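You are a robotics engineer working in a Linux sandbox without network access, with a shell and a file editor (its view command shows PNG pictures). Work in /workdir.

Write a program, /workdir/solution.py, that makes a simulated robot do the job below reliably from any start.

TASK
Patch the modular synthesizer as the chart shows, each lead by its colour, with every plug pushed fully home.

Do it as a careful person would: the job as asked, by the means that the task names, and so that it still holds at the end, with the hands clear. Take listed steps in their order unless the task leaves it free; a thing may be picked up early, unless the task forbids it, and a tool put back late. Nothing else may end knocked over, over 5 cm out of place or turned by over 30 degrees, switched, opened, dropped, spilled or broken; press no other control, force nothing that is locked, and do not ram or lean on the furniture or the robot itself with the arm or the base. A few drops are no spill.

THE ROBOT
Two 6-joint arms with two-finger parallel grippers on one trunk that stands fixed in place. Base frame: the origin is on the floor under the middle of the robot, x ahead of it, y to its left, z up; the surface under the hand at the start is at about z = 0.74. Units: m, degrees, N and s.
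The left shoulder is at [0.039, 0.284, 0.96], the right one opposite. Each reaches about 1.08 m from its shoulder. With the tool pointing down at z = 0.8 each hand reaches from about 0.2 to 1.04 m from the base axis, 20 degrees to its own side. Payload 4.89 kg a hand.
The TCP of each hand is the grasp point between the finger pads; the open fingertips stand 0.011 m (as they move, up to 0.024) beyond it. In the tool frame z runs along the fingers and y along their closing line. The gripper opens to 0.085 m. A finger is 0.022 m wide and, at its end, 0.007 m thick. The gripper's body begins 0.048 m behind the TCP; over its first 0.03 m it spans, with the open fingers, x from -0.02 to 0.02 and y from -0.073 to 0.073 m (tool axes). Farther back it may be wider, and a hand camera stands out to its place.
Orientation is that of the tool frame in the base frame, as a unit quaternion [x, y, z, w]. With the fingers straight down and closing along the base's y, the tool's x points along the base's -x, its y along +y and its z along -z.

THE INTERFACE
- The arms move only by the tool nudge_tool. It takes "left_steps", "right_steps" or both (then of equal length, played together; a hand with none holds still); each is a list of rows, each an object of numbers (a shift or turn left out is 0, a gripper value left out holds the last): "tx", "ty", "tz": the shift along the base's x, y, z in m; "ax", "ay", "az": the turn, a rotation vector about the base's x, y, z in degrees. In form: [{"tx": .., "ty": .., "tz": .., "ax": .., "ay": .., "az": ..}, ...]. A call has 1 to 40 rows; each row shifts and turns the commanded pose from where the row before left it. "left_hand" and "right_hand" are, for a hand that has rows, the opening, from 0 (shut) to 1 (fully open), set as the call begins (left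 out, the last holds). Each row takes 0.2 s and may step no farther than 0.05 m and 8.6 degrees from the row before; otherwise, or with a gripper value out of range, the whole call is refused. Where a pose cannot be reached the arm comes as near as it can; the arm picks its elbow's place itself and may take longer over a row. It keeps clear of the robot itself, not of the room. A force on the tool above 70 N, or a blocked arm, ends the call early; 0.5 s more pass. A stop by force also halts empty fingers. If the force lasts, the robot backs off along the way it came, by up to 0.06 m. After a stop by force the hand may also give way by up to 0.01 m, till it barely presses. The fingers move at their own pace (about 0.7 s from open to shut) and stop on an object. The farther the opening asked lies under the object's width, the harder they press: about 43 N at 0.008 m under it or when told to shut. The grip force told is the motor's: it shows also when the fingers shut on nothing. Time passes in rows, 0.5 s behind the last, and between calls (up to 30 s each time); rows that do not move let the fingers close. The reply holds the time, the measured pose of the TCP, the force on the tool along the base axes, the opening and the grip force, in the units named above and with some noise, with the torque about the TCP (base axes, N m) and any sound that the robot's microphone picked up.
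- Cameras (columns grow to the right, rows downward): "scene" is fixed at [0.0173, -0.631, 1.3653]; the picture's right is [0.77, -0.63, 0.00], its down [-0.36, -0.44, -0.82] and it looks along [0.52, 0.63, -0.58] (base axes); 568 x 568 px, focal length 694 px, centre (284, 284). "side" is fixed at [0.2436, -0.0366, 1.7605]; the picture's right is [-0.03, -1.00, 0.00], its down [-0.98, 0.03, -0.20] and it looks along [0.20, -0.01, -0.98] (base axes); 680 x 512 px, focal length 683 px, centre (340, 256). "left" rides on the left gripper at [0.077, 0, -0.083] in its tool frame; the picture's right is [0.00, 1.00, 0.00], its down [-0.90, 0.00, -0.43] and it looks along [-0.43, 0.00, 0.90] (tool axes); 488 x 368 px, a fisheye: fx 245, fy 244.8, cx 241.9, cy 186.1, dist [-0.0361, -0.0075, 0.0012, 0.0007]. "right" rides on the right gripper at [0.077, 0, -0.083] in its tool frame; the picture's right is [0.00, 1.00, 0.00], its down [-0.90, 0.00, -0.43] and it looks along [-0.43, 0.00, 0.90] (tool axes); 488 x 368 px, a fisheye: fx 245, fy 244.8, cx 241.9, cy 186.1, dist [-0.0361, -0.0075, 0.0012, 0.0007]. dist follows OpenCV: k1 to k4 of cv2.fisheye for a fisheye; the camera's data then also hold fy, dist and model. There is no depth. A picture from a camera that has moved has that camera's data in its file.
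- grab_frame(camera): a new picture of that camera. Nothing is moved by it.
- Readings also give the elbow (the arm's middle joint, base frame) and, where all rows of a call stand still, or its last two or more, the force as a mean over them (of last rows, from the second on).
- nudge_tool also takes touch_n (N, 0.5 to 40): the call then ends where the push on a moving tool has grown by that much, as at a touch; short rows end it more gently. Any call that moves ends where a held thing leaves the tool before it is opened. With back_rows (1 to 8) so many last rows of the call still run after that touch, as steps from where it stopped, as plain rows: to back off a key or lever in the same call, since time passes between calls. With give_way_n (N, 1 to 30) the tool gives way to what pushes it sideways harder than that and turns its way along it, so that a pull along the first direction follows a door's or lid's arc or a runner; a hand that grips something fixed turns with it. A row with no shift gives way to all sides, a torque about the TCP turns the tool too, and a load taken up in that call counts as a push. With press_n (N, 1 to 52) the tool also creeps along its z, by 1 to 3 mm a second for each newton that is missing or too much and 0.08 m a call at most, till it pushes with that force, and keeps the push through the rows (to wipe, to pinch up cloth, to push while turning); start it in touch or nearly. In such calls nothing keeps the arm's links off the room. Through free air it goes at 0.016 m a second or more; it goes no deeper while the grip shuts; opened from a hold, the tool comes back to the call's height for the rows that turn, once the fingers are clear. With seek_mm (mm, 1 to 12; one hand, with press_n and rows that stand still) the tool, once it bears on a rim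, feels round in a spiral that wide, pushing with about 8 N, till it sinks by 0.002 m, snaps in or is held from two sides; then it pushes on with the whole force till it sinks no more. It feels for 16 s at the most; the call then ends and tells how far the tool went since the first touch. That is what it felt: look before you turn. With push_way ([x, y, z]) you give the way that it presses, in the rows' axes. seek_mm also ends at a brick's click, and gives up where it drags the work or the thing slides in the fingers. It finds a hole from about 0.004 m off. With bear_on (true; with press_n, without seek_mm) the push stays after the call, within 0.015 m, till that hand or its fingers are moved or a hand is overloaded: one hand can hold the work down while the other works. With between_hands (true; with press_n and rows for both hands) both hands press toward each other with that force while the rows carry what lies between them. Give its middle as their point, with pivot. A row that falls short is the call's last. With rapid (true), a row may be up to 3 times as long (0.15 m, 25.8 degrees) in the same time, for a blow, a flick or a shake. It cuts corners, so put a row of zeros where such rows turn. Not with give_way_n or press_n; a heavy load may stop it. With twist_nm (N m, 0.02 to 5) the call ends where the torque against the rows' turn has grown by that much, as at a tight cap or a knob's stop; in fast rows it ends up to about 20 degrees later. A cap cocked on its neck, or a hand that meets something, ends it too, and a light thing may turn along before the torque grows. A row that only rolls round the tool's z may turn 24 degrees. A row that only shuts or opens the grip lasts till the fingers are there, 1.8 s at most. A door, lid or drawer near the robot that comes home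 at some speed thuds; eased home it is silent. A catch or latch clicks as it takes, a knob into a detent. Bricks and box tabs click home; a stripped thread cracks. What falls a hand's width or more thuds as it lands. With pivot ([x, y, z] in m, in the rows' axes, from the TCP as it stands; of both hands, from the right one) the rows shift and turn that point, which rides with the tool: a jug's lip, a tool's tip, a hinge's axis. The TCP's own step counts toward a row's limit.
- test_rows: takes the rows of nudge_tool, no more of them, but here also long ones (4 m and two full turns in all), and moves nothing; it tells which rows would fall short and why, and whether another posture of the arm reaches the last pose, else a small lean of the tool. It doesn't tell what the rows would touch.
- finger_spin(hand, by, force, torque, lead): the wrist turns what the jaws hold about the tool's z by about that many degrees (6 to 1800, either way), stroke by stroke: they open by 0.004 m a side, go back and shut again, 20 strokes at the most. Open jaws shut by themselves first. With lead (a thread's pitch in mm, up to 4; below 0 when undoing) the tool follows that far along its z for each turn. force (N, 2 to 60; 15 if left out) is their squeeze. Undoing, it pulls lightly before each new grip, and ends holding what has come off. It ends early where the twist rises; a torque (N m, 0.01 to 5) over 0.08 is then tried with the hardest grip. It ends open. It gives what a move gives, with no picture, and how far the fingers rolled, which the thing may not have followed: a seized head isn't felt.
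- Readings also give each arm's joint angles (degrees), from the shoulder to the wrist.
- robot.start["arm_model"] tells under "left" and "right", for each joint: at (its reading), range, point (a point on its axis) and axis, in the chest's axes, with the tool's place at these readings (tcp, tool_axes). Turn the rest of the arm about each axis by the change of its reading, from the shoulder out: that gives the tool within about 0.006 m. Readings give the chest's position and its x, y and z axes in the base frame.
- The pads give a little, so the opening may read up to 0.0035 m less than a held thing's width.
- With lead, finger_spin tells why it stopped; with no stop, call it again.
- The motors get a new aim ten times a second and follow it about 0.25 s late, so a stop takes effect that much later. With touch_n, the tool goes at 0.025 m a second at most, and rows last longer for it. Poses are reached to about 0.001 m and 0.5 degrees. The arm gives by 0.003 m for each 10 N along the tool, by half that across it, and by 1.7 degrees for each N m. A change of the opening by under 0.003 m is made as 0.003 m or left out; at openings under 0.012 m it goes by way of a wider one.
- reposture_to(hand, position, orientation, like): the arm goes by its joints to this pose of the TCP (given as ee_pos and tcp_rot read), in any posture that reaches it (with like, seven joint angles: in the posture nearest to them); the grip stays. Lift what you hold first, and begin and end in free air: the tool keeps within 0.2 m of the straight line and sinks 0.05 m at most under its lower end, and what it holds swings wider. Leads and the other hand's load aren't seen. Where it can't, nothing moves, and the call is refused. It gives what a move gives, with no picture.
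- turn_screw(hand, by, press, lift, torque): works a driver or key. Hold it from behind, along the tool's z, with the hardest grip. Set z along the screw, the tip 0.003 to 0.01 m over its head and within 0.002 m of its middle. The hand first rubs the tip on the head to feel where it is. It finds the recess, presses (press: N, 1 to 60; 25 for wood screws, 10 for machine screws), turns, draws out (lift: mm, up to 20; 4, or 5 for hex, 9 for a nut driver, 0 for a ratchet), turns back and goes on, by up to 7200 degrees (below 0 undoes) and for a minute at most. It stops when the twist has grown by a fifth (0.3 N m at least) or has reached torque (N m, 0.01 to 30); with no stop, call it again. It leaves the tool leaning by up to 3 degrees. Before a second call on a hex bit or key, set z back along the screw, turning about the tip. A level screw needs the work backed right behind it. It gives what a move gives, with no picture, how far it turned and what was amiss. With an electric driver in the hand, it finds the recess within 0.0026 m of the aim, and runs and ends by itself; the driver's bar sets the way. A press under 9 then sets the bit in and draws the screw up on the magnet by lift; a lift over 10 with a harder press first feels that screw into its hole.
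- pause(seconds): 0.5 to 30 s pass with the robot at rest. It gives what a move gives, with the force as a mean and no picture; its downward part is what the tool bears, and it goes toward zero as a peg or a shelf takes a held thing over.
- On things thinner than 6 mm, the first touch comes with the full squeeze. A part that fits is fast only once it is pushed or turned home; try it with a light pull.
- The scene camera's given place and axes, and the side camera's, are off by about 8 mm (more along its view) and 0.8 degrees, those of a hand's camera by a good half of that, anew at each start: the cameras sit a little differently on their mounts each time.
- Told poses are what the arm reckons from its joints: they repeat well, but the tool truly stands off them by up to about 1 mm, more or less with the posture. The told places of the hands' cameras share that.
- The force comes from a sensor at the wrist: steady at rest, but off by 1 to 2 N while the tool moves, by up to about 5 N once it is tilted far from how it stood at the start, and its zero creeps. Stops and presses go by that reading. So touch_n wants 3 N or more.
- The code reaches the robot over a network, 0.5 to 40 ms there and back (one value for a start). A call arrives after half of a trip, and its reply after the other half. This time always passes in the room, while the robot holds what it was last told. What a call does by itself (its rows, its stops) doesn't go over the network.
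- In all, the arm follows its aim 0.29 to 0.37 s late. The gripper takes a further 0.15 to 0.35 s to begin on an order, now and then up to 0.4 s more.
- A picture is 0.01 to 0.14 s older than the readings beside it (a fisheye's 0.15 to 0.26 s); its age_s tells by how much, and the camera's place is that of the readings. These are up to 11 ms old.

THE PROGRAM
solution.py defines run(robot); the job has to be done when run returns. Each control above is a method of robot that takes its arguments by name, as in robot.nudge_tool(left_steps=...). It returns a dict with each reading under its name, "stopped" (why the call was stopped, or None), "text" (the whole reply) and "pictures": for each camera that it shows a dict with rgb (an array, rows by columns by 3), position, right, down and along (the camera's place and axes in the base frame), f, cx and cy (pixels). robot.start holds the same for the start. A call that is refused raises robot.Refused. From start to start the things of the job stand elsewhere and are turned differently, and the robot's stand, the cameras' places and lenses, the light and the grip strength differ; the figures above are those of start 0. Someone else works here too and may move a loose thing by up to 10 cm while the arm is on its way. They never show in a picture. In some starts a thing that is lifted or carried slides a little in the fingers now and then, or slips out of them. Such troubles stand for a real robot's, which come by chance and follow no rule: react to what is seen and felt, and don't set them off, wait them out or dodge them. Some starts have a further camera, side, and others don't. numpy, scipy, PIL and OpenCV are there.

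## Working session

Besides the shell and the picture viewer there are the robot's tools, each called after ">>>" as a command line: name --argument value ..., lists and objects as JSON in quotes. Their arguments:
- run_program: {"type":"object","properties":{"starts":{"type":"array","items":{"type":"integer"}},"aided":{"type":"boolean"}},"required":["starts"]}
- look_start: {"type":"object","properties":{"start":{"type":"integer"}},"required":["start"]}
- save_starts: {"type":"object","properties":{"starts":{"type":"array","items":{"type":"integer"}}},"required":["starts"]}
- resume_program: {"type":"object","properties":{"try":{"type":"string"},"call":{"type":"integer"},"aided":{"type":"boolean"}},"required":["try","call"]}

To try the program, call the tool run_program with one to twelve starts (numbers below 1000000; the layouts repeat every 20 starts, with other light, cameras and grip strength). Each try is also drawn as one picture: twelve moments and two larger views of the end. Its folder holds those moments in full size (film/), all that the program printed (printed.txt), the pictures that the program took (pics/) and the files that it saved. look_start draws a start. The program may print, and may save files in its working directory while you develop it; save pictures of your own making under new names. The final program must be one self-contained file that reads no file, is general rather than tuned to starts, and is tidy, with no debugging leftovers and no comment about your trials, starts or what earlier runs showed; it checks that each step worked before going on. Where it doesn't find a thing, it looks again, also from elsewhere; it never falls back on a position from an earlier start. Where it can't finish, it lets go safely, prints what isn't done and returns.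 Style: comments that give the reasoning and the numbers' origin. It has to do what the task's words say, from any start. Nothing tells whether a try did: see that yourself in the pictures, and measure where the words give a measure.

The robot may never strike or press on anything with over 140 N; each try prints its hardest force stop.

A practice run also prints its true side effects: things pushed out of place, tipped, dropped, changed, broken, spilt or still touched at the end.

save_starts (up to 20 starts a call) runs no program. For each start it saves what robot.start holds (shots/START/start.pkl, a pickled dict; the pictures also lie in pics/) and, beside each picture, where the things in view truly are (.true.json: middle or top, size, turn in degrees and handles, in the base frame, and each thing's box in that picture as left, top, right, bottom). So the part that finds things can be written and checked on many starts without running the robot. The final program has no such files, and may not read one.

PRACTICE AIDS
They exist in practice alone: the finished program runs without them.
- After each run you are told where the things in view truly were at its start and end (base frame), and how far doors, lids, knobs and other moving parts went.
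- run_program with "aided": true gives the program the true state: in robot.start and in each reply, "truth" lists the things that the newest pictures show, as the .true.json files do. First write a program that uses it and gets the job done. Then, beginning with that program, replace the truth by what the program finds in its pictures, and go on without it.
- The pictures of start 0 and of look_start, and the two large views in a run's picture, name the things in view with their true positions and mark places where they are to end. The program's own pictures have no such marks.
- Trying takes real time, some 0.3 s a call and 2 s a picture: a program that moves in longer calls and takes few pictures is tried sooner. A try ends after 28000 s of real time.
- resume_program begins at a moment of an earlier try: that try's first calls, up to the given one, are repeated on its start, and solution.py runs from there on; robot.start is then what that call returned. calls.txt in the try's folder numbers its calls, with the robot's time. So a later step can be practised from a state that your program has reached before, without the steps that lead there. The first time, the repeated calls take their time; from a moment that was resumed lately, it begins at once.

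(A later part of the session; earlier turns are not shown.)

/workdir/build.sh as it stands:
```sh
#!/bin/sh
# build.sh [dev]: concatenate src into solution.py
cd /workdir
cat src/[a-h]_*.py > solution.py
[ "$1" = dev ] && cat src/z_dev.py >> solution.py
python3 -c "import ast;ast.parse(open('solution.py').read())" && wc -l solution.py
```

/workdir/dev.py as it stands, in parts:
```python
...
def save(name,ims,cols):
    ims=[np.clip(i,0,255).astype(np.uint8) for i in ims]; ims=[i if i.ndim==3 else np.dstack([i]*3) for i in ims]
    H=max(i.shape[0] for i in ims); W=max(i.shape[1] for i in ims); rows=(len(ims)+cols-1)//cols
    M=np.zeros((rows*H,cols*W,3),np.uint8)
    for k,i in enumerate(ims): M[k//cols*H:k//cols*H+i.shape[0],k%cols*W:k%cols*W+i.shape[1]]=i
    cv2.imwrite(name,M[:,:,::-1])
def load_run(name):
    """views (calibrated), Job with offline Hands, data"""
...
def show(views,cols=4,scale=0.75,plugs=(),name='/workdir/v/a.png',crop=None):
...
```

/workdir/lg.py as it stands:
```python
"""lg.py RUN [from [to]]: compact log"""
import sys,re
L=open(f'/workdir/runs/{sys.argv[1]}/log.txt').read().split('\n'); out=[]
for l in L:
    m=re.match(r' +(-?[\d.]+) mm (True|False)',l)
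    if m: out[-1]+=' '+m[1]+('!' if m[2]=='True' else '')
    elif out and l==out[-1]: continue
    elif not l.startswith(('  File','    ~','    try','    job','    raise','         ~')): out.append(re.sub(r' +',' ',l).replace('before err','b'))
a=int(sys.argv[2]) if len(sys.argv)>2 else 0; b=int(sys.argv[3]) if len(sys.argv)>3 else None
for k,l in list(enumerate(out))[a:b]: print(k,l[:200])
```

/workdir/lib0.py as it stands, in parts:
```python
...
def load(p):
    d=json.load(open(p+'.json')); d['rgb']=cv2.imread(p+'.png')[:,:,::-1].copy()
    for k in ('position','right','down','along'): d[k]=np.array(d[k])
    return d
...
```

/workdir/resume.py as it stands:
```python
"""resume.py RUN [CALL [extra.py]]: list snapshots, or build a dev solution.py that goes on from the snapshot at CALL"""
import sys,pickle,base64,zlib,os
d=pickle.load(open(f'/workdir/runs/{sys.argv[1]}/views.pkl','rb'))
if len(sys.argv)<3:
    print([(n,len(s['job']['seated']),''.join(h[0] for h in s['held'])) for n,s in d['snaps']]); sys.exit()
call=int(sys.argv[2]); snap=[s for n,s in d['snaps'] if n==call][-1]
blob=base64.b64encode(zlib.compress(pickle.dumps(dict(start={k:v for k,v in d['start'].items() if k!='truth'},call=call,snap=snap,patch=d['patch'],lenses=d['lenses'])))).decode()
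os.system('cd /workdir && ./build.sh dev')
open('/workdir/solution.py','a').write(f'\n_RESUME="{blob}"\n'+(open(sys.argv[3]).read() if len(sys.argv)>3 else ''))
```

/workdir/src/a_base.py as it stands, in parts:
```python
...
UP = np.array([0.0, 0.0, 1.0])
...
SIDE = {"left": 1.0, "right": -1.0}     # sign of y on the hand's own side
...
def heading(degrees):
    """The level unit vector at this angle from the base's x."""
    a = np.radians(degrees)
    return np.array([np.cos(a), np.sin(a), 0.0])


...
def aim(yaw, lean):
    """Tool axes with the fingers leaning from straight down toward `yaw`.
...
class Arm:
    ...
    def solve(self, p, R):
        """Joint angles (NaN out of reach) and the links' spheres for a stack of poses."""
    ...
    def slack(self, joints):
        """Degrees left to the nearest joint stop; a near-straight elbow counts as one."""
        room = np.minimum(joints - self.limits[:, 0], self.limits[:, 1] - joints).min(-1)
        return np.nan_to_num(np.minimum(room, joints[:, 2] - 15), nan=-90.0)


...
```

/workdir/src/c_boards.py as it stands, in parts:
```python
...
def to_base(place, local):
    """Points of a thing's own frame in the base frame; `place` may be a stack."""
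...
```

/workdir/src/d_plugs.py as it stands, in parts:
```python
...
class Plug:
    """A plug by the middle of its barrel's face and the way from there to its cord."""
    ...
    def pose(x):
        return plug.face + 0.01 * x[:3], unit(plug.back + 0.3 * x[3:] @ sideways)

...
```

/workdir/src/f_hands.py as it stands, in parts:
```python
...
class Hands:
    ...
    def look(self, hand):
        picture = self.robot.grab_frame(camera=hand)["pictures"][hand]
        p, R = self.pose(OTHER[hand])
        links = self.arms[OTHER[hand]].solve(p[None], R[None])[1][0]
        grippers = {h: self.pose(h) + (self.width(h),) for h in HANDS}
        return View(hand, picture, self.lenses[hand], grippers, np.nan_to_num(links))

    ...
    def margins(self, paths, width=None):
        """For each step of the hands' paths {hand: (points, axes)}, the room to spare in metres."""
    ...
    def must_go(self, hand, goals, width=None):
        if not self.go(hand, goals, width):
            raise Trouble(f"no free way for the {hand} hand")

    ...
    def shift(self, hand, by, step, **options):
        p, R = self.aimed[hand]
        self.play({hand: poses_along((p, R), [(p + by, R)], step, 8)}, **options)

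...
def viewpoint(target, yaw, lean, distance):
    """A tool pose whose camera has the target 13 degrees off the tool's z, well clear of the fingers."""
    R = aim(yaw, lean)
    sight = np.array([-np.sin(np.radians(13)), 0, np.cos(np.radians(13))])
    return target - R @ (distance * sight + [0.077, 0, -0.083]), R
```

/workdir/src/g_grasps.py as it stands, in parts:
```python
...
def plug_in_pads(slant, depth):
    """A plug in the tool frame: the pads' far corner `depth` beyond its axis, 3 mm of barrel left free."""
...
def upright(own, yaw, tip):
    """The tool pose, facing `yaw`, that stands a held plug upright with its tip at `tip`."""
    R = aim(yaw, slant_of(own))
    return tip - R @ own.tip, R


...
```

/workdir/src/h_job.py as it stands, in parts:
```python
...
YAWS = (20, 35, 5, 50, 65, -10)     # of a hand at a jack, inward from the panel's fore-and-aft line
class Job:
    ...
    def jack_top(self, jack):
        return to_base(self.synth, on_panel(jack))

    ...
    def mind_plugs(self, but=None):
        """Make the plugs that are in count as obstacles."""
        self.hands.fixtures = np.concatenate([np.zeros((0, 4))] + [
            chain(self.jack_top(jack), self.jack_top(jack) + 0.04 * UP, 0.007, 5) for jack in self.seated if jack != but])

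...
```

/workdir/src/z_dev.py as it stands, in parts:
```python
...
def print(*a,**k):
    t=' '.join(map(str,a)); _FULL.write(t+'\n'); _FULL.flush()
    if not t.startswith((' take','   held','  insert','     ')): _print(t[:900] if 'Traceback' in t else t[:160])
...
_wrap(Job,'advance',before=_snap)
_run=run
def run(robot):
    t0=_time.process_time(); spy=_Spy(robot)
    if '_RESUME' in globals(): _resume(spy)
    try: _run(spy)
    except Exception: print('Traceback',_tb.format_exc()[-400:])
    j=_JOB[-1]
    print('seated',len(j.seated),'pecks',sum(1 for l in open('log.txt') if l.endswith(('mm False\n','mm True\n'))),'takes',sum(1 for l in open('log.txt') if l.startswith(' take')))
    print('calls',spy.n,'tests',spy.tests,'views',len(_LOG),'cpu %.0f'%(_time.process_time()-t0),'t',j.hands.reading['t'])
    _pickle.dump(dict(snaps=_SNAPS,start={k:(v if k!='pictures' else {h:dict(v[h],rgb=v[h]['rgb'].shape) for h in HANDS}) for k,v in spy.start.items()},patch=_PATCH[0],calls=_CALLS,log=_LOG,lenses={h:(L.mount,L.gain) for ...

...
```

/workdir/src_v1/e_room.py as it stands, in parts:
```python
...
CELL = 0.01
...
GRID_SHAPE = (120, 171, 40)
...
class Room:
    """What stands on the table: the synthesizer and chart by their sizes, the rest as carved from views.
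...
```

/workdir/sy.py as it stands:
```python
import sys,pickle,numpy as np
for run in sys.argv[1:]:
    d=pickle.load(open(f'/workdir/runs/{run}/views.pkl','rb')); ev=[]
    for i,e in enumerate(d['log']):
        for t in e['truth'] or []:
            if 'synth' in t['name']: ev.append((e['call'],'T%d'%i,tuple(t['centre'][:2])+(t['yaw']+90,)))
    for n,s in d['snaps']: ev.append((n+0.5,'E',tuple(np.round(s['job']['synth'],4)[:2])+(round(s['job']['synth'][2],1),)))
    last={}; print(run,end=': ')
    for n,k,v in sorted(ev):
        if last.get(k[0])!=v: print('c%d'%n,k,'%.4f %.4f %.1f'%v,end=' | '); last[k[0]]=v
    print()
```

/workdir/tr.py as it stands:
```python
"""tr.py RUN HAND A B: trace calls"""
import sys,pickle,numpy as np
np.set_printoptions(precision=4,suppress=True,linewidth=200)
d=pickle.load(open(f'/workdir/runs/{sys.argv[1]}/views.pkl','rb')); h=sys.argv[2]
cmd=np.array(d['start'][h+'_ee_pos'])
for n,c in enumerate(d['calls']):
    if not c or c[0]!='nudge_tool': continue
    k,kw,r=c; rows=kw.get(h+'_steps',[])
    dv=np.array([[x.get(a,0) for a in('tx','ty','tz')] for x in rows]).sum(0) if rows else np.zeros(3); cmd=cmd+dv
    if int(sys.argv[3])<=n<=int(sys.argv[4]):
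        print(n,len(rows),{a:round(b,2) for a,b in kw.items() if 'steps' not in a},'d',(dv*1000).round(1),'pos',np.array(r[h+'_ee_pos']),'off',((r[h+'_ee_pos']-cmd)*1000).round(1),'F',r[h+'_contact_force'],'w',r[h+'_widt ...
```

>>> resume_program --try "022_start1" --call 269 --aided true

```text
start 1: the program ran to its end; ended at 460 s after 86 calls; force stops 0; side effects: ms blue lead a is still touched; picture: runs/025_start1/film.png
truly, at the start (base frame, m): yellow lead middle [0.378, 0.285, 0.743]; yellow plug middle [0.278, 0.27, 0.746], turned -70.0 degrees; yellow plug middle [0.291, 0.233, 0.746], turned -70.0 degrees; green lead middle [0.348, -0.086, 0.743]; green plug middle [0.249, -0.109, 0.746], turned -66.0 degrees; green plug middle [0.265, -0.146, 0.746], turned -66.0 degrees; red lead middle [0.517, 0.339, 0.743]; red plug middle [0.424, 0.38, 0.746], turned -103.0 degrees; red plug middle [0.415, 0.341, 0.746], turned -103.0 degrees; blue lead middle [0.413, -0.241, 0.743]; blue plug middle [0.342, -0.168, 0.746], turned -124.0 degrees; blue plug middle [0.32, -0.201, 0.746], turned -124.0 degrees; orange lead middle [0.331, 0.023, 0.743]; orange plug middle [0.313, 0.123, 0.746], turned -159.0 degrees; orange plug middle [0.276, 0.109, 0.746], turned -159.0 degrees; polish bottle middle [0.545, 0.475, 0.795], turned -75.0 degrees
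truly, at the end (base frame, m): yellow lead middle [0.378, 0.285, 0.743]; yellow plug middle [0.278, 0.27, 0.746], turned -70.0 degrees; yellow plug middle [0.291, 0.233, 0.746], turned -70.0 degrees; green lead middle [0.348, -0.086, 0.743]; green plug middle [0.249, -0.109, 0.746], turned -66.0 degrees; green plug middle [0.265, -0.146, 0.746], turned -66.0 degrees; red lead middle [0.523, 0.088, 0.824]; red plug middle [0.466, 0.134, 0.802], turned -101.0 degrees; red plug middle [0.479, 0.022, 0.803], turned 4.0 degrees; blue lead middle [0.516, 0.036, 0.889]; blue plug middle [0.487, -0.034, 0.821], turned -68.0 degrees; blue plug middle [0.473, 0.078, 0.803], turned 101.0 degrees; orange lead middle [0.331, 0.023, 0.743]; orange plug middle [0.276, 0.109, 0.746], turned -159.0 degrees; modular synthesizer middle [0.478, 0.079, 0.772], turned -83.0 degrees; patch chart middle [0.704, -0.041, 0.873], turned -85.0 degrees
[3. 0. 0.] -0.7 [ 1.1 -0.   8. ] err [ 0.  -0.6  1.1] tilt 1/3 [3.3 0.8 0.6] [1.14, 0.17, 12.03] 0.012
[1.5 2.6 0. ] -0.7 [ 1.3  0.4 10. ] err [-0.4 -0.6  1.2] tilt 1/3 [2.  2.7 0.7] [1.4, 0.53, 12.35] 0.012
[-1.5  2.6  0. ] -0.6 [1.2 0.2 8.2] err [-0.4  0.2  1.2] tilt 1/3 [-1.1  3.5  0.7] [1.29, 0.38, 12.21] 0.012
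[-3.  0.  0.] -0.8 [ 1.1 -0.2  7.6] err [0.  0.2 1.3] tilt 1/2 [-2.6  0.5  0.8] [1.51, 0.11, 12.45] 0.012
[-1.5 -2.6  0. ] -0.6 [ 0.6 -0.3  7.6] err [ 0.8 -0.2  1.2] tilt 1/3 [-0.9 -1.9  0.7] [1.07, -0.04, 12.32] 0.012
[ 1.5 -2.6  0. ] -0.5 [0.9 0.1 7.8] err [0.7 0.5 1. ] tilt 1/4 [ 2.  -2.2  0.5] [1.31, 0.3, 12.33] 0.012
[0. 0. 0.] -0.1 [ 1.  -0.   7.6] err [ 0.3 -0.4  0.6] tilt 1/5 [ 0.6 -0.1  0.1] [1.53, 0.31, 11.97] 0.012
[1.5 0.  0. ] 2.1 [3.1 1.2 1.7] err [-0.3  0.2  0.2] tilt 0/4 [ 1.9  0.4 -3.3] [2.08, 0.61, 3.84] 0.012
[0.8 1.3 0. ] 2.5 [ 2.  -1.   4.1] err [ 0.2 -0.1  0.4] tilt 0/3 [ 1.4  1.1 -3.1] [2.05, -0.71, 4.39] 0.012
[-0.7  1.3  0. ] 1.0 [3.1 0.2 5.3] err [-0.3 -0.3  0.2] tilt 0/2 [-0.   0.9 -3.3] [3.28, -1.19, 4.54] 0.012
[-1.5  0.   0. ] 2.1 [2.8 0.4 2.5] err [-0.7  0.2  0.1] tilt 0/1 [-0.5  0.4 -3.4] [1.9, 0.28, 3.89] 0.012
[-0.8 -1.3  0. ] 1.6 [1.4 2.2 3.2] err [-1.2 -0.7  0.2] tilt 0/1 [-1.  -0.5 -3.3] [1.3, 1.88, 4.3] 0.012
[ 0.8 -1.3  0. ] 0.6 [-1.   0.5  5.8] err [-1.   0.1  0.2] tilt 0/1 [ 0.1 -0.7 -3.3] [-0.88, 1.53, 4.08] 0.012
Traceback cks)
    ~~~~~~~~~^^^^^^^^^^^^^^^
  File "solution.py", line 1343, in patch
    self.advance(colour, jacks)
    ~~~~~~~~~~~~^^^^^^^^^^^^^^^
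  File "solution.py", line 1423, in g
    r=f(*a,**k)
  File "solution.py", line 1322, in advance
    self.insert(hand, colour, jack_of[hand])
    ~~~~~~~~~~~^^^^^^^^^^^^^^^^^^^^^^^^^^^^^
  File "solution.py", line 1486, in _insert
    raise KeyError
KeyError

seated 3 pecks 0 takes 0
calls 355 tests 3 views 28 cpu 1 t 459.5
```

```bash
cd /workdir; cat > t8.py <<'EOF'
exec(open('dev.py').read())
vs,job=load_run('025_start1')
top=job.jack_top((4,'rear')); print(top)
show([vs[k] for k in list(range(2,28,2))],7,4,crop=(top+0.005*UP,45))
EOF
python3 t8.py
```

```text
[ 0.4859 -0.0332  0.792 ]
```

View /workdir/v/a.png

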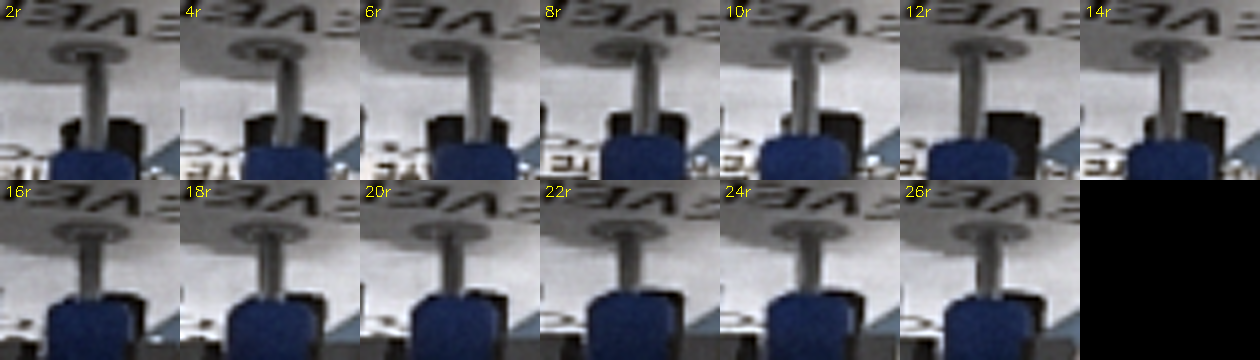

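```bash
cd /workdir
python3 sy.py 022_start3 022_start4 | tr '|' '\n' | grep -v ' E ' ; python3 lg.py 022_start4 | grep take; python3 lg.py 022_start3 | grep take
```

```text
022_start3: c17 T4 0.4430 0.0250 -1.0 
 c206 T45 0.4220 0.0360 -11.0 
 
022_start4: c17 T4 0.5590 0.0060 4.0 
 c578 T105 0.5370 -0.0070 15.0 
 c703 T115 0.5370 -0.0080 15.0 
 
0  take c87 v27 red left [0.492 0.277 0.746] 0.99 err [-0.6 -0.7 0. ] tilt 90/90 cost -0.90 slant 45 skew 0
1  take c107 v30 red right [ 0.443 -0.006 0.942] 0.98 err [-0.5 -0.5 1.9] tilt 6/4 cost -1.26 slant 45 skew 0
6  take c193 v44 blue right [ 0.375 -0.221 0.746] 0.99 err [0.8 0. 0. ] tilt 90/90 cost -0.73 slant 45 skew 10
7  take c213 v47 blue left [0.441 0.017 0.943] 0.84 err [ 0.8 -1.4 0.3] tilt 8/12 cost -1.26 slant 45 skew 0
12  take c298 v61 green right [ 0.503 -0.265 0.746] 0.99 err [-0.2 0.2 0. ] tilt 90/90 cost 0.40 slant 115 skew 0
14  take c354 v70 green left [0.444 0.022 0.898] 0.83 err [ 2.7 -2.7 -1. ] tilt 8/4 cost -1.26 slant 45 skew 0
15  take c378 v73 green right [ 0.406 -0.016 0.956] 0.98 err [-0.3 -0. 0.5] tilt 11/14 cost -1.26 slant 45 skew 0
20  take c460 v87 orange left [0.335 0.081 0.746] 0.99 err [-0.8 -0.6 0. ] tilt 90/90 cost -0.90 slant 45 skew 0
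21  take c480 v90 orange right [ 0.438 -0.015 0.947] 0.98 err [-0.4 0.2 0.7] tilt 4/4 cost -1.26 slant 45 skew 0
26  take c562 v104 yellow left [0.341 0.193 0.746] 0.99 err [-0.1 0.1 0. ] tilt 90/90 cost -0.90 slant 45 skew 0
27  take c582 v107 yellow right [ 0.437 -0.034 0.929] 0.98 err [-0.8 0.1 0. ] tilt 16/14 cost -1.26 slant 45 skew 0
30  take c609 v112 yellow left [0.382 0.023 0.954] 0.98 err [-0.7 0. 1.2] tilt 30/29 cost -1.03 slant 45 skew 0
58 seated 8 pecks 160 takes 12
0  take c87 v27 red left [0.25 0.224 0.746] 0.99 err [0.6 0.3 0. ] tilt 90/90 cost -0.90 slant 45 skew 0
1  take c107 v30 red right [ 0.39 -0.023 0.938] 0.98 err [-0.3 0.3 -0.3] tilt 3/4 cost -1.26 slant 45 skew 0
6  take c190 v44 blue right [ 0.257 -0.147 0.746] 0.99 err [-0.8 -1.1 0. ] tilt 90/90 cost -0.73 slant 45 skew 10
7  take c214 v48 blue left [0.407 0.032 0.93 ] 0.83 err [0.7 1. 2.7] tilt 17/12 cost -0.95 slant 45 skew 0
15  take c293 v57 blue right [ 0.352 -0.027 0.949] 0.75 err [-0.7 -0.2 -0.3] tilt 32/31 cost -1.26 slant 45 skew 0
20  take c376 v71 green right [ 0.412 -0.279 0.746] 0.99 err [-0.3 -0.6 0. ] tilt 90/90 cost -0.73 slant 45 skew 10
21  take c396 v74 green left [0.395 0.02 0.939] 0.97 err [ 1.7 -0.8 0.7] tilt 2/4 cost -1.26 slant 45 skew 0
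28 seated 5 pecks 12 takes 7
```

```bash
cd /workdir; python3 tr.py 022_start4 left 566 578 | cut -c1-170;  python3 tr.py 022_start4 right 197 208 | cut -c1-170; python3 tr.py 022_start3 right 194 206 | cut -c1-170
cat > t8.py <<'EOF'
exec(open('dev.py').read())
vs,job=load_run('022_start4'); a=[vs[k] for k in (97,101,103)]
vs,job=load_run('022_start3'); a+=[vs[k] for k in (38,41,43)]
show(a,3,0.85)
EOF
python3 t8.py
```

```text
566 12 {'touch_n': 8} d [  0.   0. -45.] pos [0.3701 0.191  0.7656] off [-0.   0.1 -0.1] F [1.1, -0.8, -0.5] w 0.0302  
567 6 {'left_hand': 0.0} d [0. 0. 0.] pos [0.3701 0.191  0.7656] off [-0.   0.1 -0.1] F [1.3, -0.9, -0.4] w 0.0119  
568 6 {} d [ 0.  0. 50.] pos [0.3706 0.191  0.815 ] off [ 0.5  0.1 -0.7] F [1.3, -0.9, -1.6] w 0.0119  
570 0 {} d [0. 0. 0.] pos [0.3706 0.191  0.815 ] off [ 0.5  0.1 -0.7] F [1.2, -0.9, -1.6] w 0.0119  
572 11 {} d [  0.    0.  344.3] pos [0.3698 0.1907 1.1599] off [-0.3 -0.2 -0.1] F [1.2, -0.6, -1.3] w 0.0119  
574 15 {} d [  17.1 -160.9   60. ] pos [0.3875 0.0297 1.2196] off [ 0.3 -0.3 -0.4] F [0.5, -0.6, 0.3] w 0.0119  
576 0 {'right_hand': 0.53} d [0. 0. 0.] pos [0.3874 0.0297 1.2197] off [ 0.2 -0.3 -0.3] F [0.3, -0.4, 0.1] w 0.0119  
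577 0 {} d [0. 0. 0.] pos [0.3874 0.0297 1.2196] off [ 0.2 -0.3 -0.4] F [0.3, -0.4, 0.1] w 0.0119  
197 12 {'touch_n': 8} d [  0.   0. -45.] pos [ 0.4024 -0.2125  0.7662] off [-0.1 -0.   0.5] F [0.3, 0.4, 1.5] w 0.0295  
198 6 {'right_hand': 0.0} d [0. 0. 0.] pos [ 0.4024 -0.2125  0.7662] off [-0.1 -0.   0.5] F [0.3, 0.2, 1.3] w 0.0119  
199 6 {} d [ 0.  0. 50.] pos [ 0.4023 -0.2128  0.8159] off [-0.2 -0.3  0.2] F [0.3, 0.9, 0.6] w 0.0119  
201 0 {} d [0. 0. 0.] pos [ 0.4023 -0.2128  0.8158] off [-0.2 -0.3  0.1] F [0.2, 0.4, 0.9] w 0.0119  
203 11 {} d [  0.    0.  344.3] pos [ 0.4019 -0.2122  1.1599] off [-0.6  0.3 -0.1] F [0.4, 0.9, 0.3] w 0.0119  
205 14 {} d [-15.1 182.5  60. ] pos [ 0.3874 -0.0303  1.22  ] off [ 0.  -0.3 -0. ] F [-0.7, -1.0, -0.7] w 0.0119  
207 0 {'left_hand': 0.53} d [0. 0. 0.] pos [ 0.3874 -0.0303  1.2199] off [ 0.  -0.3 -0.1] F [-1.6, -1.1, -0.8] w 0.0119  
208 0 {} d [0. 0. 0.] pos [ 0.3874 -0.0302  1.2199] off [ 0.  -0.2 -0.1] F [-1.5, -1.1, -1.2] w 0.0119  
194 12 {'touch_n': 8} d [  0.   0. -45.] pos [ 0.2849 -0.1504  0.7659] off [-0.2  0.1  0.2] F [0.5, 0.9, -0.7] w 0.03  
195 6 {'right_hand': 0.0} d [0. 0. 0.] pos [ 0.285  -0.1504  0.7659] off [-0.1  0.1  0.2] F [0.5, 0.3, -0.7] w 0.012  
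196 6 {} d [ 0.  0. 50.] pos [ 0.2851 -0.1505  0.8157] off [0. 0. 0.] F [-0.2, 1.1, -1.4] w 0.012  
198 0 {} d [0. 0. 0.] pos [ 0.2851 -0.1505  0.8156] off [ 0.   0.  -0.1] F [0.0, 1.2, -1.4] w 0.012  
200 11 {} d [  0.    0.  344.3] pos [ 0.2849 -0.1504  1.1601] off [-0.2  0.1  0.1] F [0.1, 1.6, -0.8] w 0.0116  
202 16 {} d [ 64.9 120.5  60. ] pos [ 0.3499 -0.0299  1.2199] off [-0.1  0.1 -0.1] F [0.3, 0.0, 1.4] w 0.0116  
204 0 {'left_hand': 0.53} d [0. 0. 0.] pos [ 0.35   -0.03    1.2199] off [ 0.   0.  -0.1] F [-0.1, 0.1, 1.5] w 0.0116  
205 0 {} d [0. 0. 0.] pos [ 0.3499 -0.03    1.2199] off [-0.1  0.  -0.1] F [-0.1, 0.3, 1.6] w 0.0116  
```

View /workdir/v/a.png

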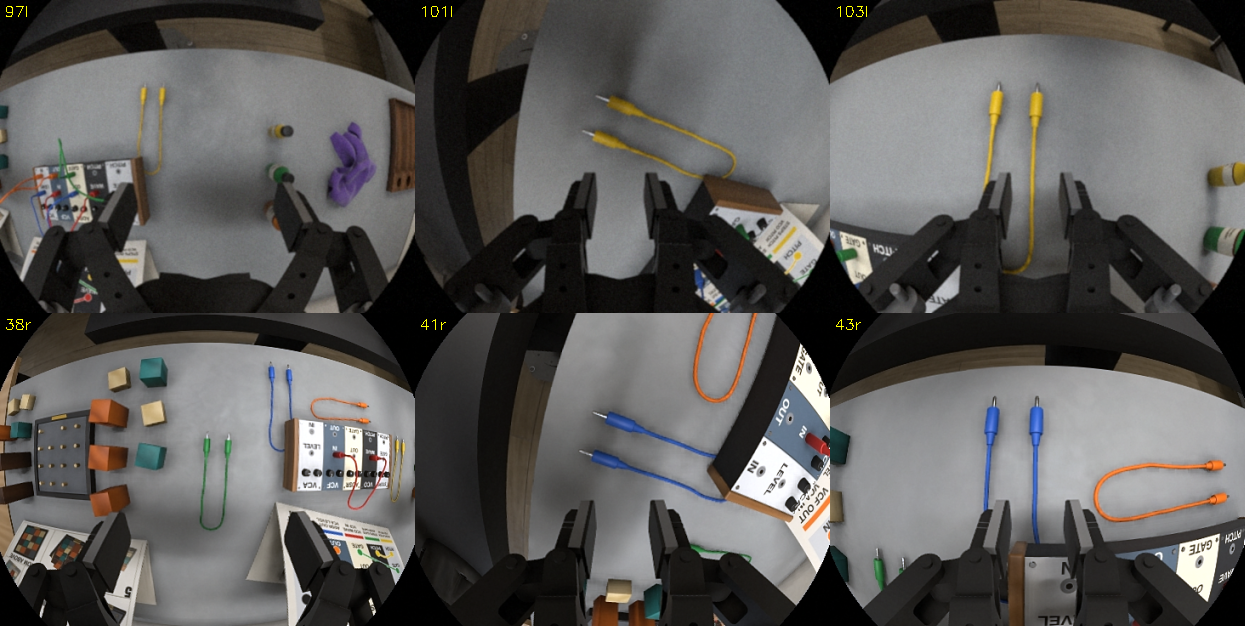

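```bash
cd /workdir; cat > t8.py <<'EOF'
exec(open('dev.py').read())
ims=[]
for s in (6,17,10,18,14,7,8,19):
    st=pickle.load(open(f'shots/{s}/start.pkl','rb')); P=st['pictures']
    k='side' if 'side' in P else 'scene'
    print(s,k,end=' ')
    im=P[k]['rgb'].astype(np.float32); im*=120/np.median(im)
    c=P[k]; d=np.array([0.45,0.02,0.75])-c['position']; uv=np.array([d@c['right'],d@c['down']])/(d@c['along'])*c['f']+[c['cx'],c['cy']]
    ims.append(cv2.getRectSubPix(im,(400,300),tuple(map(float,uv))))
save('v/a.png',ims,3)
EOF
python3 t8.py
```

```text
6 side 17 side 10 side 18 side 14 side 7 side 8 side 19 side 
```

View /workdir/v/a.png

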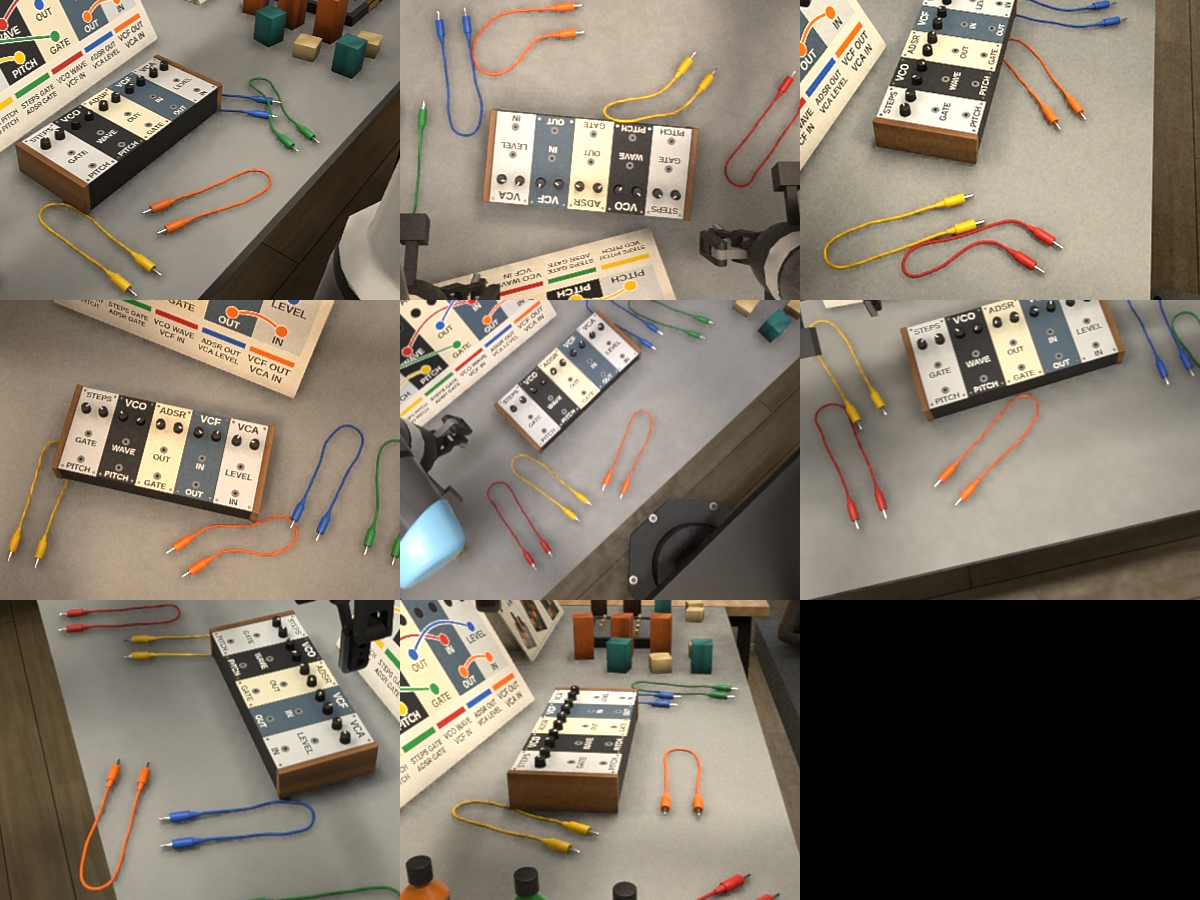

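```bash
cd /workdir; python3 resume.py 022_start3; cat > x1.py <<'EOF'
def _syn(s):
    v=s.hands.look('left'); return [(t['centre'],t['yaw']+90,t.get('tilt')) for t in v.truth if 'synth' in t['name']],[t['centre'] for t in v.truth if 'blue plug' in t['name']]
def _hang(s,hand):
    H=s.hands
    H.must_go('left',[viewpoint(to_base(s.synth,[0,-0.1,0.05]),-60,15,0.35)])
    print(_syn(s))
    for d,n in _PULL:
        for k in range(n):
            H.shift(hand,np.array(d)*1.0,0.005)
            print(H.pose(hand)[0].round(3),H.reading[hand+'_mean force'],_syn(s))
    raise KeyError
Job.hang=_hang
_PULL=[((0,0,0.03),9)]
EOF
python3 resume.py 022_start3 196 x1.py
```

```text
[(58, 0, ''), (93, 0, 'l'), (112, 0, 'lr'), (137, 1, 'r'), (161, 2, ''), (196, 2, 'r'), (220, 2, 'rl'), (259, 3, 'r'), (263, 3, 'r'), (268, 2, 'rl'), (271, 2, 'l'), (298, 2, 'lr'), (322, 3, 'r'), (347, 4, ''), (382, 4, 'r'), (401, 4, 'rl'), (439, 5, 'r'), (439, 5, 'r'), (439, 5, 'r'), (439, 5, 'r'), (439, 5, 'r'), (439, 5, 'r'), (439, 5, 'r'), (439, 5, 'r'), (439, 5, 'r')]
1467 solution.py
```

>>> resume_program --try "022_start3" --call 196 --aided true

```text
start 3: the program ran to its end; ended at 281 s after 21 calls; force stops 0; side effects: ms blue lead b is still touched; picture: runs/026_start3/film.png
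truly, at the start (base frame, m): yellow lead middle [0.496, 0.279, 0.743]; yellow plug middle [0.399, 0.307, 0.746], turned -95.0 degrees; yellow plug middle [0.395, 0.267, 0.746], turned -95.0 degrees; green lead middle [0.524, -0.266, 0.743]; green plug middle [0.426, -0.239, 0.746], turned -94.0 degrees; green plug middle [0.423, -0.279, 0.746], turned -94.0 degrees; red lead middle [0.362, 0.22, 0.743]; red plug middle [0.26, 0.225, 0.746], turned -81.0 degrees; red plug middle [0.266, 0.185, 0.746], turned -81.0 degrees; blue lead middle [0.368, -0.13, 0.743]; blue plug middle [0.269, -0.106, 0.746], turned -92.0 degrees; blue plug middle [0.268, -0.146, 0.746], turned -92.0 degrees; orange lead middle [0.333, 0.011, 0.743]; orange plug middle [0.349, 0.112, 0.746], turned -177.0 degrees; orange plug middle [0.309, 0.11, 0.746], turned -177.0 degrees; polish bottle middle [0.545, 0.425, 0.795], turned -75.0 degrees
truly, at the end (base frame, m): yellow lead middle [0.496, 0.279, 0.743]; yellow plug middle [0.399, 0.307, 0.746], turned -95.0 degrees; yellow plug middle [0.395, 0.267, 0.746], turned -95.0 degrees; green lead middle [0.524, -0.266, 0.743]; green plug middle [0.426, -0.239, 0.746], turned -94.0 degrees; green plug middle [0.423, -0.279, 0.746], turned -94.0 degrees; red lead middle [0.469, 0.032, 0.828]; red plug middle [0.427, 0.093, 0.803], turned -117.0 degrees; red plug middle [0.405, -0.017, 0.803], turned -10.0 degrees; blue lead middle [0.318, -0.163, 0.908]; blue plug middle [0.308, -0.183, 0.755], turned -28.0 degrees; blue plug middle [0.269, -0.147, 1.071], turned -102.0 degrees; orange lead middle [0.318, 0.019, 0.743]; orange plug middle [0.347, 0.122, 0.746], turned 170.0 degrees; orange plug middle [0.308, 0.114, 0.746], turned 172.0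 degrees; modular synthesizer middle [0.421, 0.037, 0.772], turned -102.0 degrees
([], [[0.269, -0.105, 0.746], [0.267, -0.147, 0.796]])
[ 0.286 -0.151  0.846] [1.14, 1.66, -1.49] ([], [[0.269, -0.105, 0.746], [0.267, -0.147, 0.826]])
[ 0.286 -0.151  0.875] [2.38, 1.75, -3.28] ([], [[0.269, -0.104, 0.746], [0.267, -0.147, 0.855]])
[ 0.286 -0.15   0.905] [3.02, 1.67, -5.07] ([], [[0.269, -0.101, 0.746], [0.267, -0.147, 0.886]])
[ 0.286 -0.15   0.935] [2.31, 1.9, -5.0] ([([0.44, 0.026, 0.772], -2.0, 0)], [[0.267, -0.099, 0.746], [0.269, -0.147, 0.92]])
[ 0.285 -0.15   0.966] [2.0, 2.29, -5.86] ([([0.435, 0.029, 0.772], -5.0, 0)], [[0.267, -0.092, 0.747], [0.268, -0.147, 0.951]])
[ 0.286 -0.15   0.996] [1.51, 1.63, -6.39] ([([0.428, 0.032, 0.772], -8.0, 0)], [[0.278, -0.053, 0.747], [0.269, -0.147, 0.981]])
[ 0.285 -0.15   1.025] [0.49, 2.09, -7.02] ([([0.424, 0.035, 0.772], -10.0, 0)], [[0.299, -0.041, 0.747], [0.269, -0.147, 1.011]])
[ 0.285 -0.15   1.056] [0.87, 2.18, -6.77] ([([0.421, 0.037, 0.772], -12.0, 0)], [[0.326, -0.053, 0.749], [0.269, -0.147, 1.042]])
[ 0.285 -0.151  1.086] [0.06, 1.06, -1.7] ([([0.421, 0.037, 0.772], -12.0, 0)], [[0.308, -0.183, 0.755], [0.269, -0.147, 1.071]])
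Traceback .py", line 1373, in run
    job.patch(colour, jacks)
    ~~~~~~~~~^^^^^^^^^^^^^^^
  File "solution.py", line 1343, in patch
    self.advance(colour, jacks)
    ~~~~~~~~~~~~^^^^^^^^^^^^^^^
  File "solution.py", line 1423, in g
    r=f(*a,**k)
  File "solution.py", line 1335, in advance
    self.hang(holder)
    ~~~~~~~~~^^^^^^^^
  File "solution.py", line 1480, in _hang
    raise KeyError
KeyError

seated 2 pecks 0 takes 0
calls 217 tests 1 views 10 cpu 0 t 280.8
```

```bash
cd /workdir; sed -i 's/^_PULL=.*/_PULL=[((0,-0.03,0),9),((0,0,0.06),5)]/' x1.py; sed -i 's/    raise KeyError/    _stop()/' x1.py
python3 - <<'EOF'
s=open('/workdir/src/z_dev.py').read()
s=s.replace("    try: _run(spy)\n","    try: _run(spy)\n    except _Stop: pass\n").replace("_run=run\n","_run=run\nclass _Stop(BaseException): pass\ndef _stop(): raise _Stop\n")
open('/workdir/src/z_dev.py','w').write(s)
EOF
python3 resume.py 022_start3 196 x1.py
```

```text
1470 solution.py
```

>>> resume_program --try "022_start3" --call 196 --aided true

```text
start 3: the program ran to its end; ended at 297 s after 31 calls; force stops 0; side effects: df block3 was pushed out of place; ms blue lead b is still touched; picture: runs/027_start3/film.png
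truly, at the start (base frame, m): yellow lead middle [0.496, 0.279, 0.743]; yellow plug middle [0.399, 0.307, 0.746], turned -95.0 degrees; yellow plug middle [0.395, 0.267, 0.746], turned -95.0 degrees; green lead middle [0.524, -0.266, 0.743]; green plug middle [0.426, -0.239, 0.746], turned -94.0 degrees; green plug middle [0.423, -0.279, 0.746], turned -94.0 degrees; red lead middle [0.362, 0.22, 0.743]; red plug middle [0.26, 0.225, 0.746], turned -81.0 degrees; red plug middle [0.266, 0.185, 0.746], turned -81.0 degrees; blue lead middle [0.368, -0.13, 0.743]; blue plug middle [0.269, -0.106, 0.746], turned -92.0 degrees; blue plug middle [0.268, -0.146, 0.746], turned -92.0 degrees; orange lead middle [0.333, 0.011, 0.743]; orange plug middle [0.349, 0.112, 0.746], turned -177.0 degrees; orange plug middle [0.309, 0.11, 0.746], turned -177.0 degrees; polish bottle middle [0.545, 0.425, 0.795], turned -75.0 degrees
truly, at the end (base frame, m): yellow lead middle [0.496, 0.279, 0.743]; yellow plug middle [0.399, 0.307, 0.746], turned -95.0 degrees; yellow plug middle [0.395, 0.267, 0.746], turned -95.0 degrees; green lead middle [0.524, -0.266, 0.743]; green plug middle [0.426, -0.239, 0.746], turned -94.0 degrees; green plug middle [0.423, -0.279, 0.746], turned -94.0 degrees; red lead middle [0.49, 0.029, 0.828]; red plug middle [0.439, 0.081, 0.802], turned -107.0 degrees; red plug middle [0.437, -0.031, 0.802], turned 6.0 degrees; blue lead middle [0.333, -0.41, 0.957]; blue plug middle [0.326, -0.389, 0.786], turned 146.0 degrees; blue plug middle [0.266, -0.417, 1.095], turned -99.0 degrees; orange lead middle [0.335, 0.012, 0.743]; orange plug middle [0.349, 0.112, 0.746], turned -177.0 degrees; orange plug middle [0.309, 0.11, 0.746], turned -177.0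 degrees; modular synthesizer middle [0.443, 0.025, 0.772], turned -91.0 degrees
([], [[0.269, -0.106, 0.746], [0.267, -0.147, 0.795]])
[ 0.286 -0.181  0.815] [0.55, 2.06, -1.17] ([], [[0.269, -0.106, 0.746], [0.267, -0.177, 0.795]])
[ 0.286 -0.211  0.816] [1.71, 2.58, -1.78] ([], [[0.269, -0.105, 0.746], [0.267, -0.207, 0.795]])
[ 0.285 -0.24   0.816] [2.44, 3.14, -2.57] ([], [[0.269, -0.105, 0.746], [0.267, -0.237, 0.795]])
[ 0.286 -0.27   0.816] [2.47, 5.07, -2.3] ([], [[0.269, -0.104, 0.746], [0.267, -0.267, 0.795]])
[ 0.286 -0.299  0.816] [2.87, 6.83, -2.65] ([], [[0.271, -0.092, 0.746], [0.267, -0.296, 0.795]])
[ 0.285 -0.33   0.816] [0.28, 2.42, -1.66] ([], [[0.292, -0.109, 0.746], [0.266, -0.327, 0.796]])
[ 0.285 -0.36   0.816] [-0.13, 1.9, 0.62] ([], [[0.293, -0.114, 0.746], [0.266, -0.357, 0.796]])
[ 0.285 -0.39   0.816] [-0.01, 2.57, 2.9] ([], [[0.297, -0.135, 0.746], [0.266, -0.387, 0.796]])
[ 0.286 -0.42   0.816] [0.07, 2.91, 2.32] ([], [[0.3, -0.155, 0.746], [0.267, -0.417, 0.796]])
[ 0.285 -0.42   0.876] [-0.31, 1.5, -1.11] ([], [[0.305, -0.184, 0.746], [0.266, -0.417, 0.856]])
[ 0.285 -0.421  0.936] [-0.36, 0.86, -1.01] ([], [[0.309, -0.223, 0.746], [0.266, -0.417, 0.916]])
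[ 0.285 -0.42   0.996] [-0.42, 1.66, -1.14] ([], [[0.319, -0.298, 0.749], [0.266, -0.417, 0.976]])
[ 0.285 -0.421  1.056] [-0.51, 1.28, -1.59] ([([0.443, 0.025, 0.772], -1.0, 0)], [[0.325, -0.328, 0.759], [0.266, -0.418, 1.036]])
[ 0.285 -0.421  1.115] [-0.58, 0.9, -1.26] ([([0.443, 0.025, 0.772], -1.0, 0)], [[0.326, -0.389, 0.786], [0.266, -0.417, 1.095]])
seated 2 pecks 0 takes 0
calls 227 tests 1 views 15 cpu 0 t 297.1
```

```bash
cd /workdir
cat > t8.py <<'EOF'
exec(open('dev.py').read())
d=pickle.load(open('runs/022_start1/views.pkl','rb'))
vs,job=load_run('022_start1'); n,s=d['snaps'][-1]
job.__dict__.update(s['job']); H=job.hands; H.aimed=s['aimed']; H.held={h:Plug(*x) for h,x in s['held'].items()}
r=H.room=Room.__new__(Room); r.synth=job.synth; r.heights=s['heights'].astype(float); r.distance=(ndimage.distance_transform_edt(np.arange(GRID_SHAPE[2])*CELL>r.heights[...,None])-0.5)*CELL
job.mind_plugs(); H.reading['left_width']=0.03; H.reading['right_width']=0.012
print(H.aimed['left'][0],H.aimed['right'][0],job.synth, H.arms['left'].limits)
hand,other='right','left'
for tip in [job.jack_top((2,'front'))+0.14*UP-0.06*heading(7),job.jack_top((2,'front'))+0.14*UP-0.02*heading(7),job.jack_top((2,'front'))+0.02*UP]:
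  for yaw in job.synth[2]-SIDE[hand]*np.array(YAWS):
    goal=upright(H.held[hand],yaw,tip)
    j,_=H.arms[hand].solve(goal[0][None],goal[1][None]); print(goal[0].round(2),round(yaw),j[0].round(),end=' ')
    for out,turned in ((0.15,20),(0.15,35),(0.17,50)):
        b=(goal[0]+out*SIDE[other]*heading(job.synth[2]+90)-0.01*UP,aim(job.synth[2]-SIDE[other]*turned,45))
        j,_=H.arms[other].solve(b[0][None],b[1][None])
        print('| %.0f %.3f'%(H.arms[other].slack(j)[0],H.margins({hand:(goal[0][None],goal[1][None]),other:(b[0][None],b[1][None])})[0]),end=' ')
    print()
EOF
python3 t8.py
```

```text
[0.413  0.2005 0.8483] [0.4638 0.0438 0.9547] [0.4769 0.0785 7.1394] [[-170.  170.]
 [ -95.  112.]
 [   2.  164.]
 [ -66.  273.]
 [-170.  170.]
 [-175.  175.]]
[0.36 0.06 0.97] 27 [ 52.  10. 130. 182. 107.  18.] | 3 -0.004 | 0 -0.009 | 3 -0.003 
[0.36 0.05 0.97] 42 [ 45.   8. 134. 186.  92.   2.] | 3 -0.003 | 1 -0.008 | 3 -0.004 
[0.35 0.06 0.97] 12 [ 57.  13. 124. 172. 120.  35.] | 2 -0.006 | 0 -0.010 | 4 -0.002 
[0.36 0.05 0.97] 57 [ 37.   6. 135. 184.  76. -15.] | 4 -0.002 | 1 -0.007 | 3 -0.005 
[0.37 0.05 0.97] 72 [ 30.   5. 134. 176.  62. -32.] | 5 -0.001 | 2 -0.006 | 3 -0.005 
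[0.35 0.07 0.97] -3 [ 61.  15. 117. 156. 129.  55.] | 2 -0.007 | -0 -0.010 | 5 -0.001 
[0.4  0.06 0.97] 27 [ 48.  13. 127. 182. 105.  15.] | 5 0.001 | 3 -0.004 | 4 -0.001 
[0.4  0.06 0.97] 42 [ 41.  11. 130. 186.  89.  -1.] | 6 0.002 | 4 -0.002 | 4 -0.001 
[0.39 0.07 0.97] 12 [ 54.  15. 121. 173. 118.  32.] | 5 -0.001 | 3 -0.005 | 4 -0.001 
[0.4  0.05 0.97] 57 [ 34.   9. 131. 183.  74. -17.] | 7 0.003 | 4 -0.001 | 5 -0.001 
[0.41 0.05 0.97] 72 [ 28.   9. 130. 174.  61. -34.] | 7 0.005 | 5 0.000 | 5 0.000 
[0.39 0.07 0.97] -3 [ 57.  18. 115. 159. 128.  51.] | 4 -0.002 | 2 -0.005 | 4 -0.001 
[0.42 0.06 0.85] 27 [ 46.  31. 128. 202. 103.  14.] | 2 -0.007 | -2 -0.014 | -5 -0.020 
[0.42 0.06 0.85] 42 [ 40.  30. 131. 206.  88.  -2.] | 2 -0.005 | -1 -0.012 | -4 -0.018 
[0.41 0.07 0.85] 12 [ 52.  32. 123. 193. 117.  30.] | 1 -0.009 | -3 -0.016 | -6 -0.021 
[0.42 0.06 0.85] 57 [ 33.  29. 132. 204.  73. -18.] | 3 -0.003 | -0 -0.010 | -3 -0.016 
[0.43 0.05 0.85] 72 [ 27.  28. 131. 194.  60. -35.] | 4 -0.002 | 1 -0.008 | -2 -0.014 
[0.41 0.07 0.85] -3 [ 56.  33. 117. 177. 127.  49.] | 0 -0.010 | -3 -0.017 | -6 -0.022 
```

```bash
cd /workdir; cat > t8.py <<'EOF'
exec(open('dev.py').read())
vs,job=load_run('022_start1'); H=job.hands
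own=plug_in_pads(45,0.008)[0]
A=H.arms['left']; print(A.base,A.upper,A.fore,A.link,A.tool,A.offset)
for z in (0.778,):
  for x in (0.34,0.37,0.40,0.43,0.46):
    for y in (0.0,0.1,0.15,0.2,0.25):
        row=[]
        for yaw in (-110,-90,-70,-50,-35,-20,0,20,40,60):
            p,R=upright(own,yaw,np.array([x,y,z])); j,_=A.solve(p[None],R[None]); row.append(A.slack(j)[0])
        print(x,y,np.round(row).astype(int))
for s in range(20):
    st=pickle.load(open(f'shots/{s}/start.pkl','rb')); print(s,np.round(st['chest position'],3),end=' ')
EOF
python3 t8.py
```

```text
[0.06   0.4201 0.96  ] 0.42500878063317793 0.3919976273358554 0.10001252876122894 0.24210000364389805 -0.13398783000000003
0.34 0.0 [27 18 14 15 18 22 30 36 36 42]
0.34 0.1 [21  9  1  1  3  8 15 24 34 40]
0.34 0.15 [19  7 -3 -7 -4  1  8 16 26 37]
0.34 0.2 [ 19   7  -5 -90 -90  -8   1   9  18  29]
0.34 0.25 [ 20   9  -3 -12 -31 -66  -6   2  11  21]
0.37 0.0 [31 22 17 17 20 24 31 36 36 41]
0.37 0.1 [25 14  6  4  6 10 17 25 35 39]
0.37 0.15 [24 12  2 -3 -1  3 10 18 28 38]
0.37 0.2 [23 12  0 -9 -8 -4  3 11 20 31]
0.37 0.25 [ 24  13   1 -12 -90 -44  -3   5  13  24]
0.4 0.0 [35 26 21 20 22 26 33 37 35 40]
0.4 0.1 [30 18 10  8  9 13 19 27 35 38]
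0.4 0.15 [28 16  6  2  3  6 13 20 30 37]
0.4 0.2 [28 16  4 -3 -3  0  6 14 23 33]
0.4 0.25 [ 28  17   5  -6 -10  -7   0   8  16  26]
0.43 0.0 [40 30 24 23 25 29 35 37 35 39]
0.43 0.1 [34 23 14 11 12 15 22 29 35 37]
0.43 0.15 [33 21 11  6  7  9 15 23 32 36]
0.43 0.2 [32 20  9  2  1  4  9 17 25 36]
0.43 0.25 [33 21  9 -1 -3 -2  4 11 19 29]
0.46 0.0 [44 34 28 26 28 31 38 38 35 39]
0.46 0.1 [39 27 19 15 16 18 24 32 35 37]
0.46 0.15 [38 25 16 11 11 13 18 26 34 36]
0.46 0.2 [37 25 14  7  6  8 13 20 28 35]
0.46 0.25 [37 26 14  5  2  3  8 14 22 32]
0 [0.   0.   0.96] 1 [0.   0.   0.96] 2 [ 0.   -0.    0.96] 3 [-0.    0.    0.96] 4 [-0.    0.    0.96] 5 [-0.   -0.    0.96] 6 [ 0.   -0.    0.96] 7 [0.   0.   0.96] 8 [0.   0.   0.96] 9 [0.   0.   0.96] 10 [-0.   -0.    0.96] 11 [-0.    0.    0.96] 12 [0.   0.   0.96] 13 [-0.   -0.    0.96] 14 [-0.    0.    0.96] 15 [0.   0.   0.96] 16 [-0.    0.    0.96] 17 [-0.    0.    0.96] 18 [ 0.   -0.    0.96] 19 [-0.    0.    0.96] 
```

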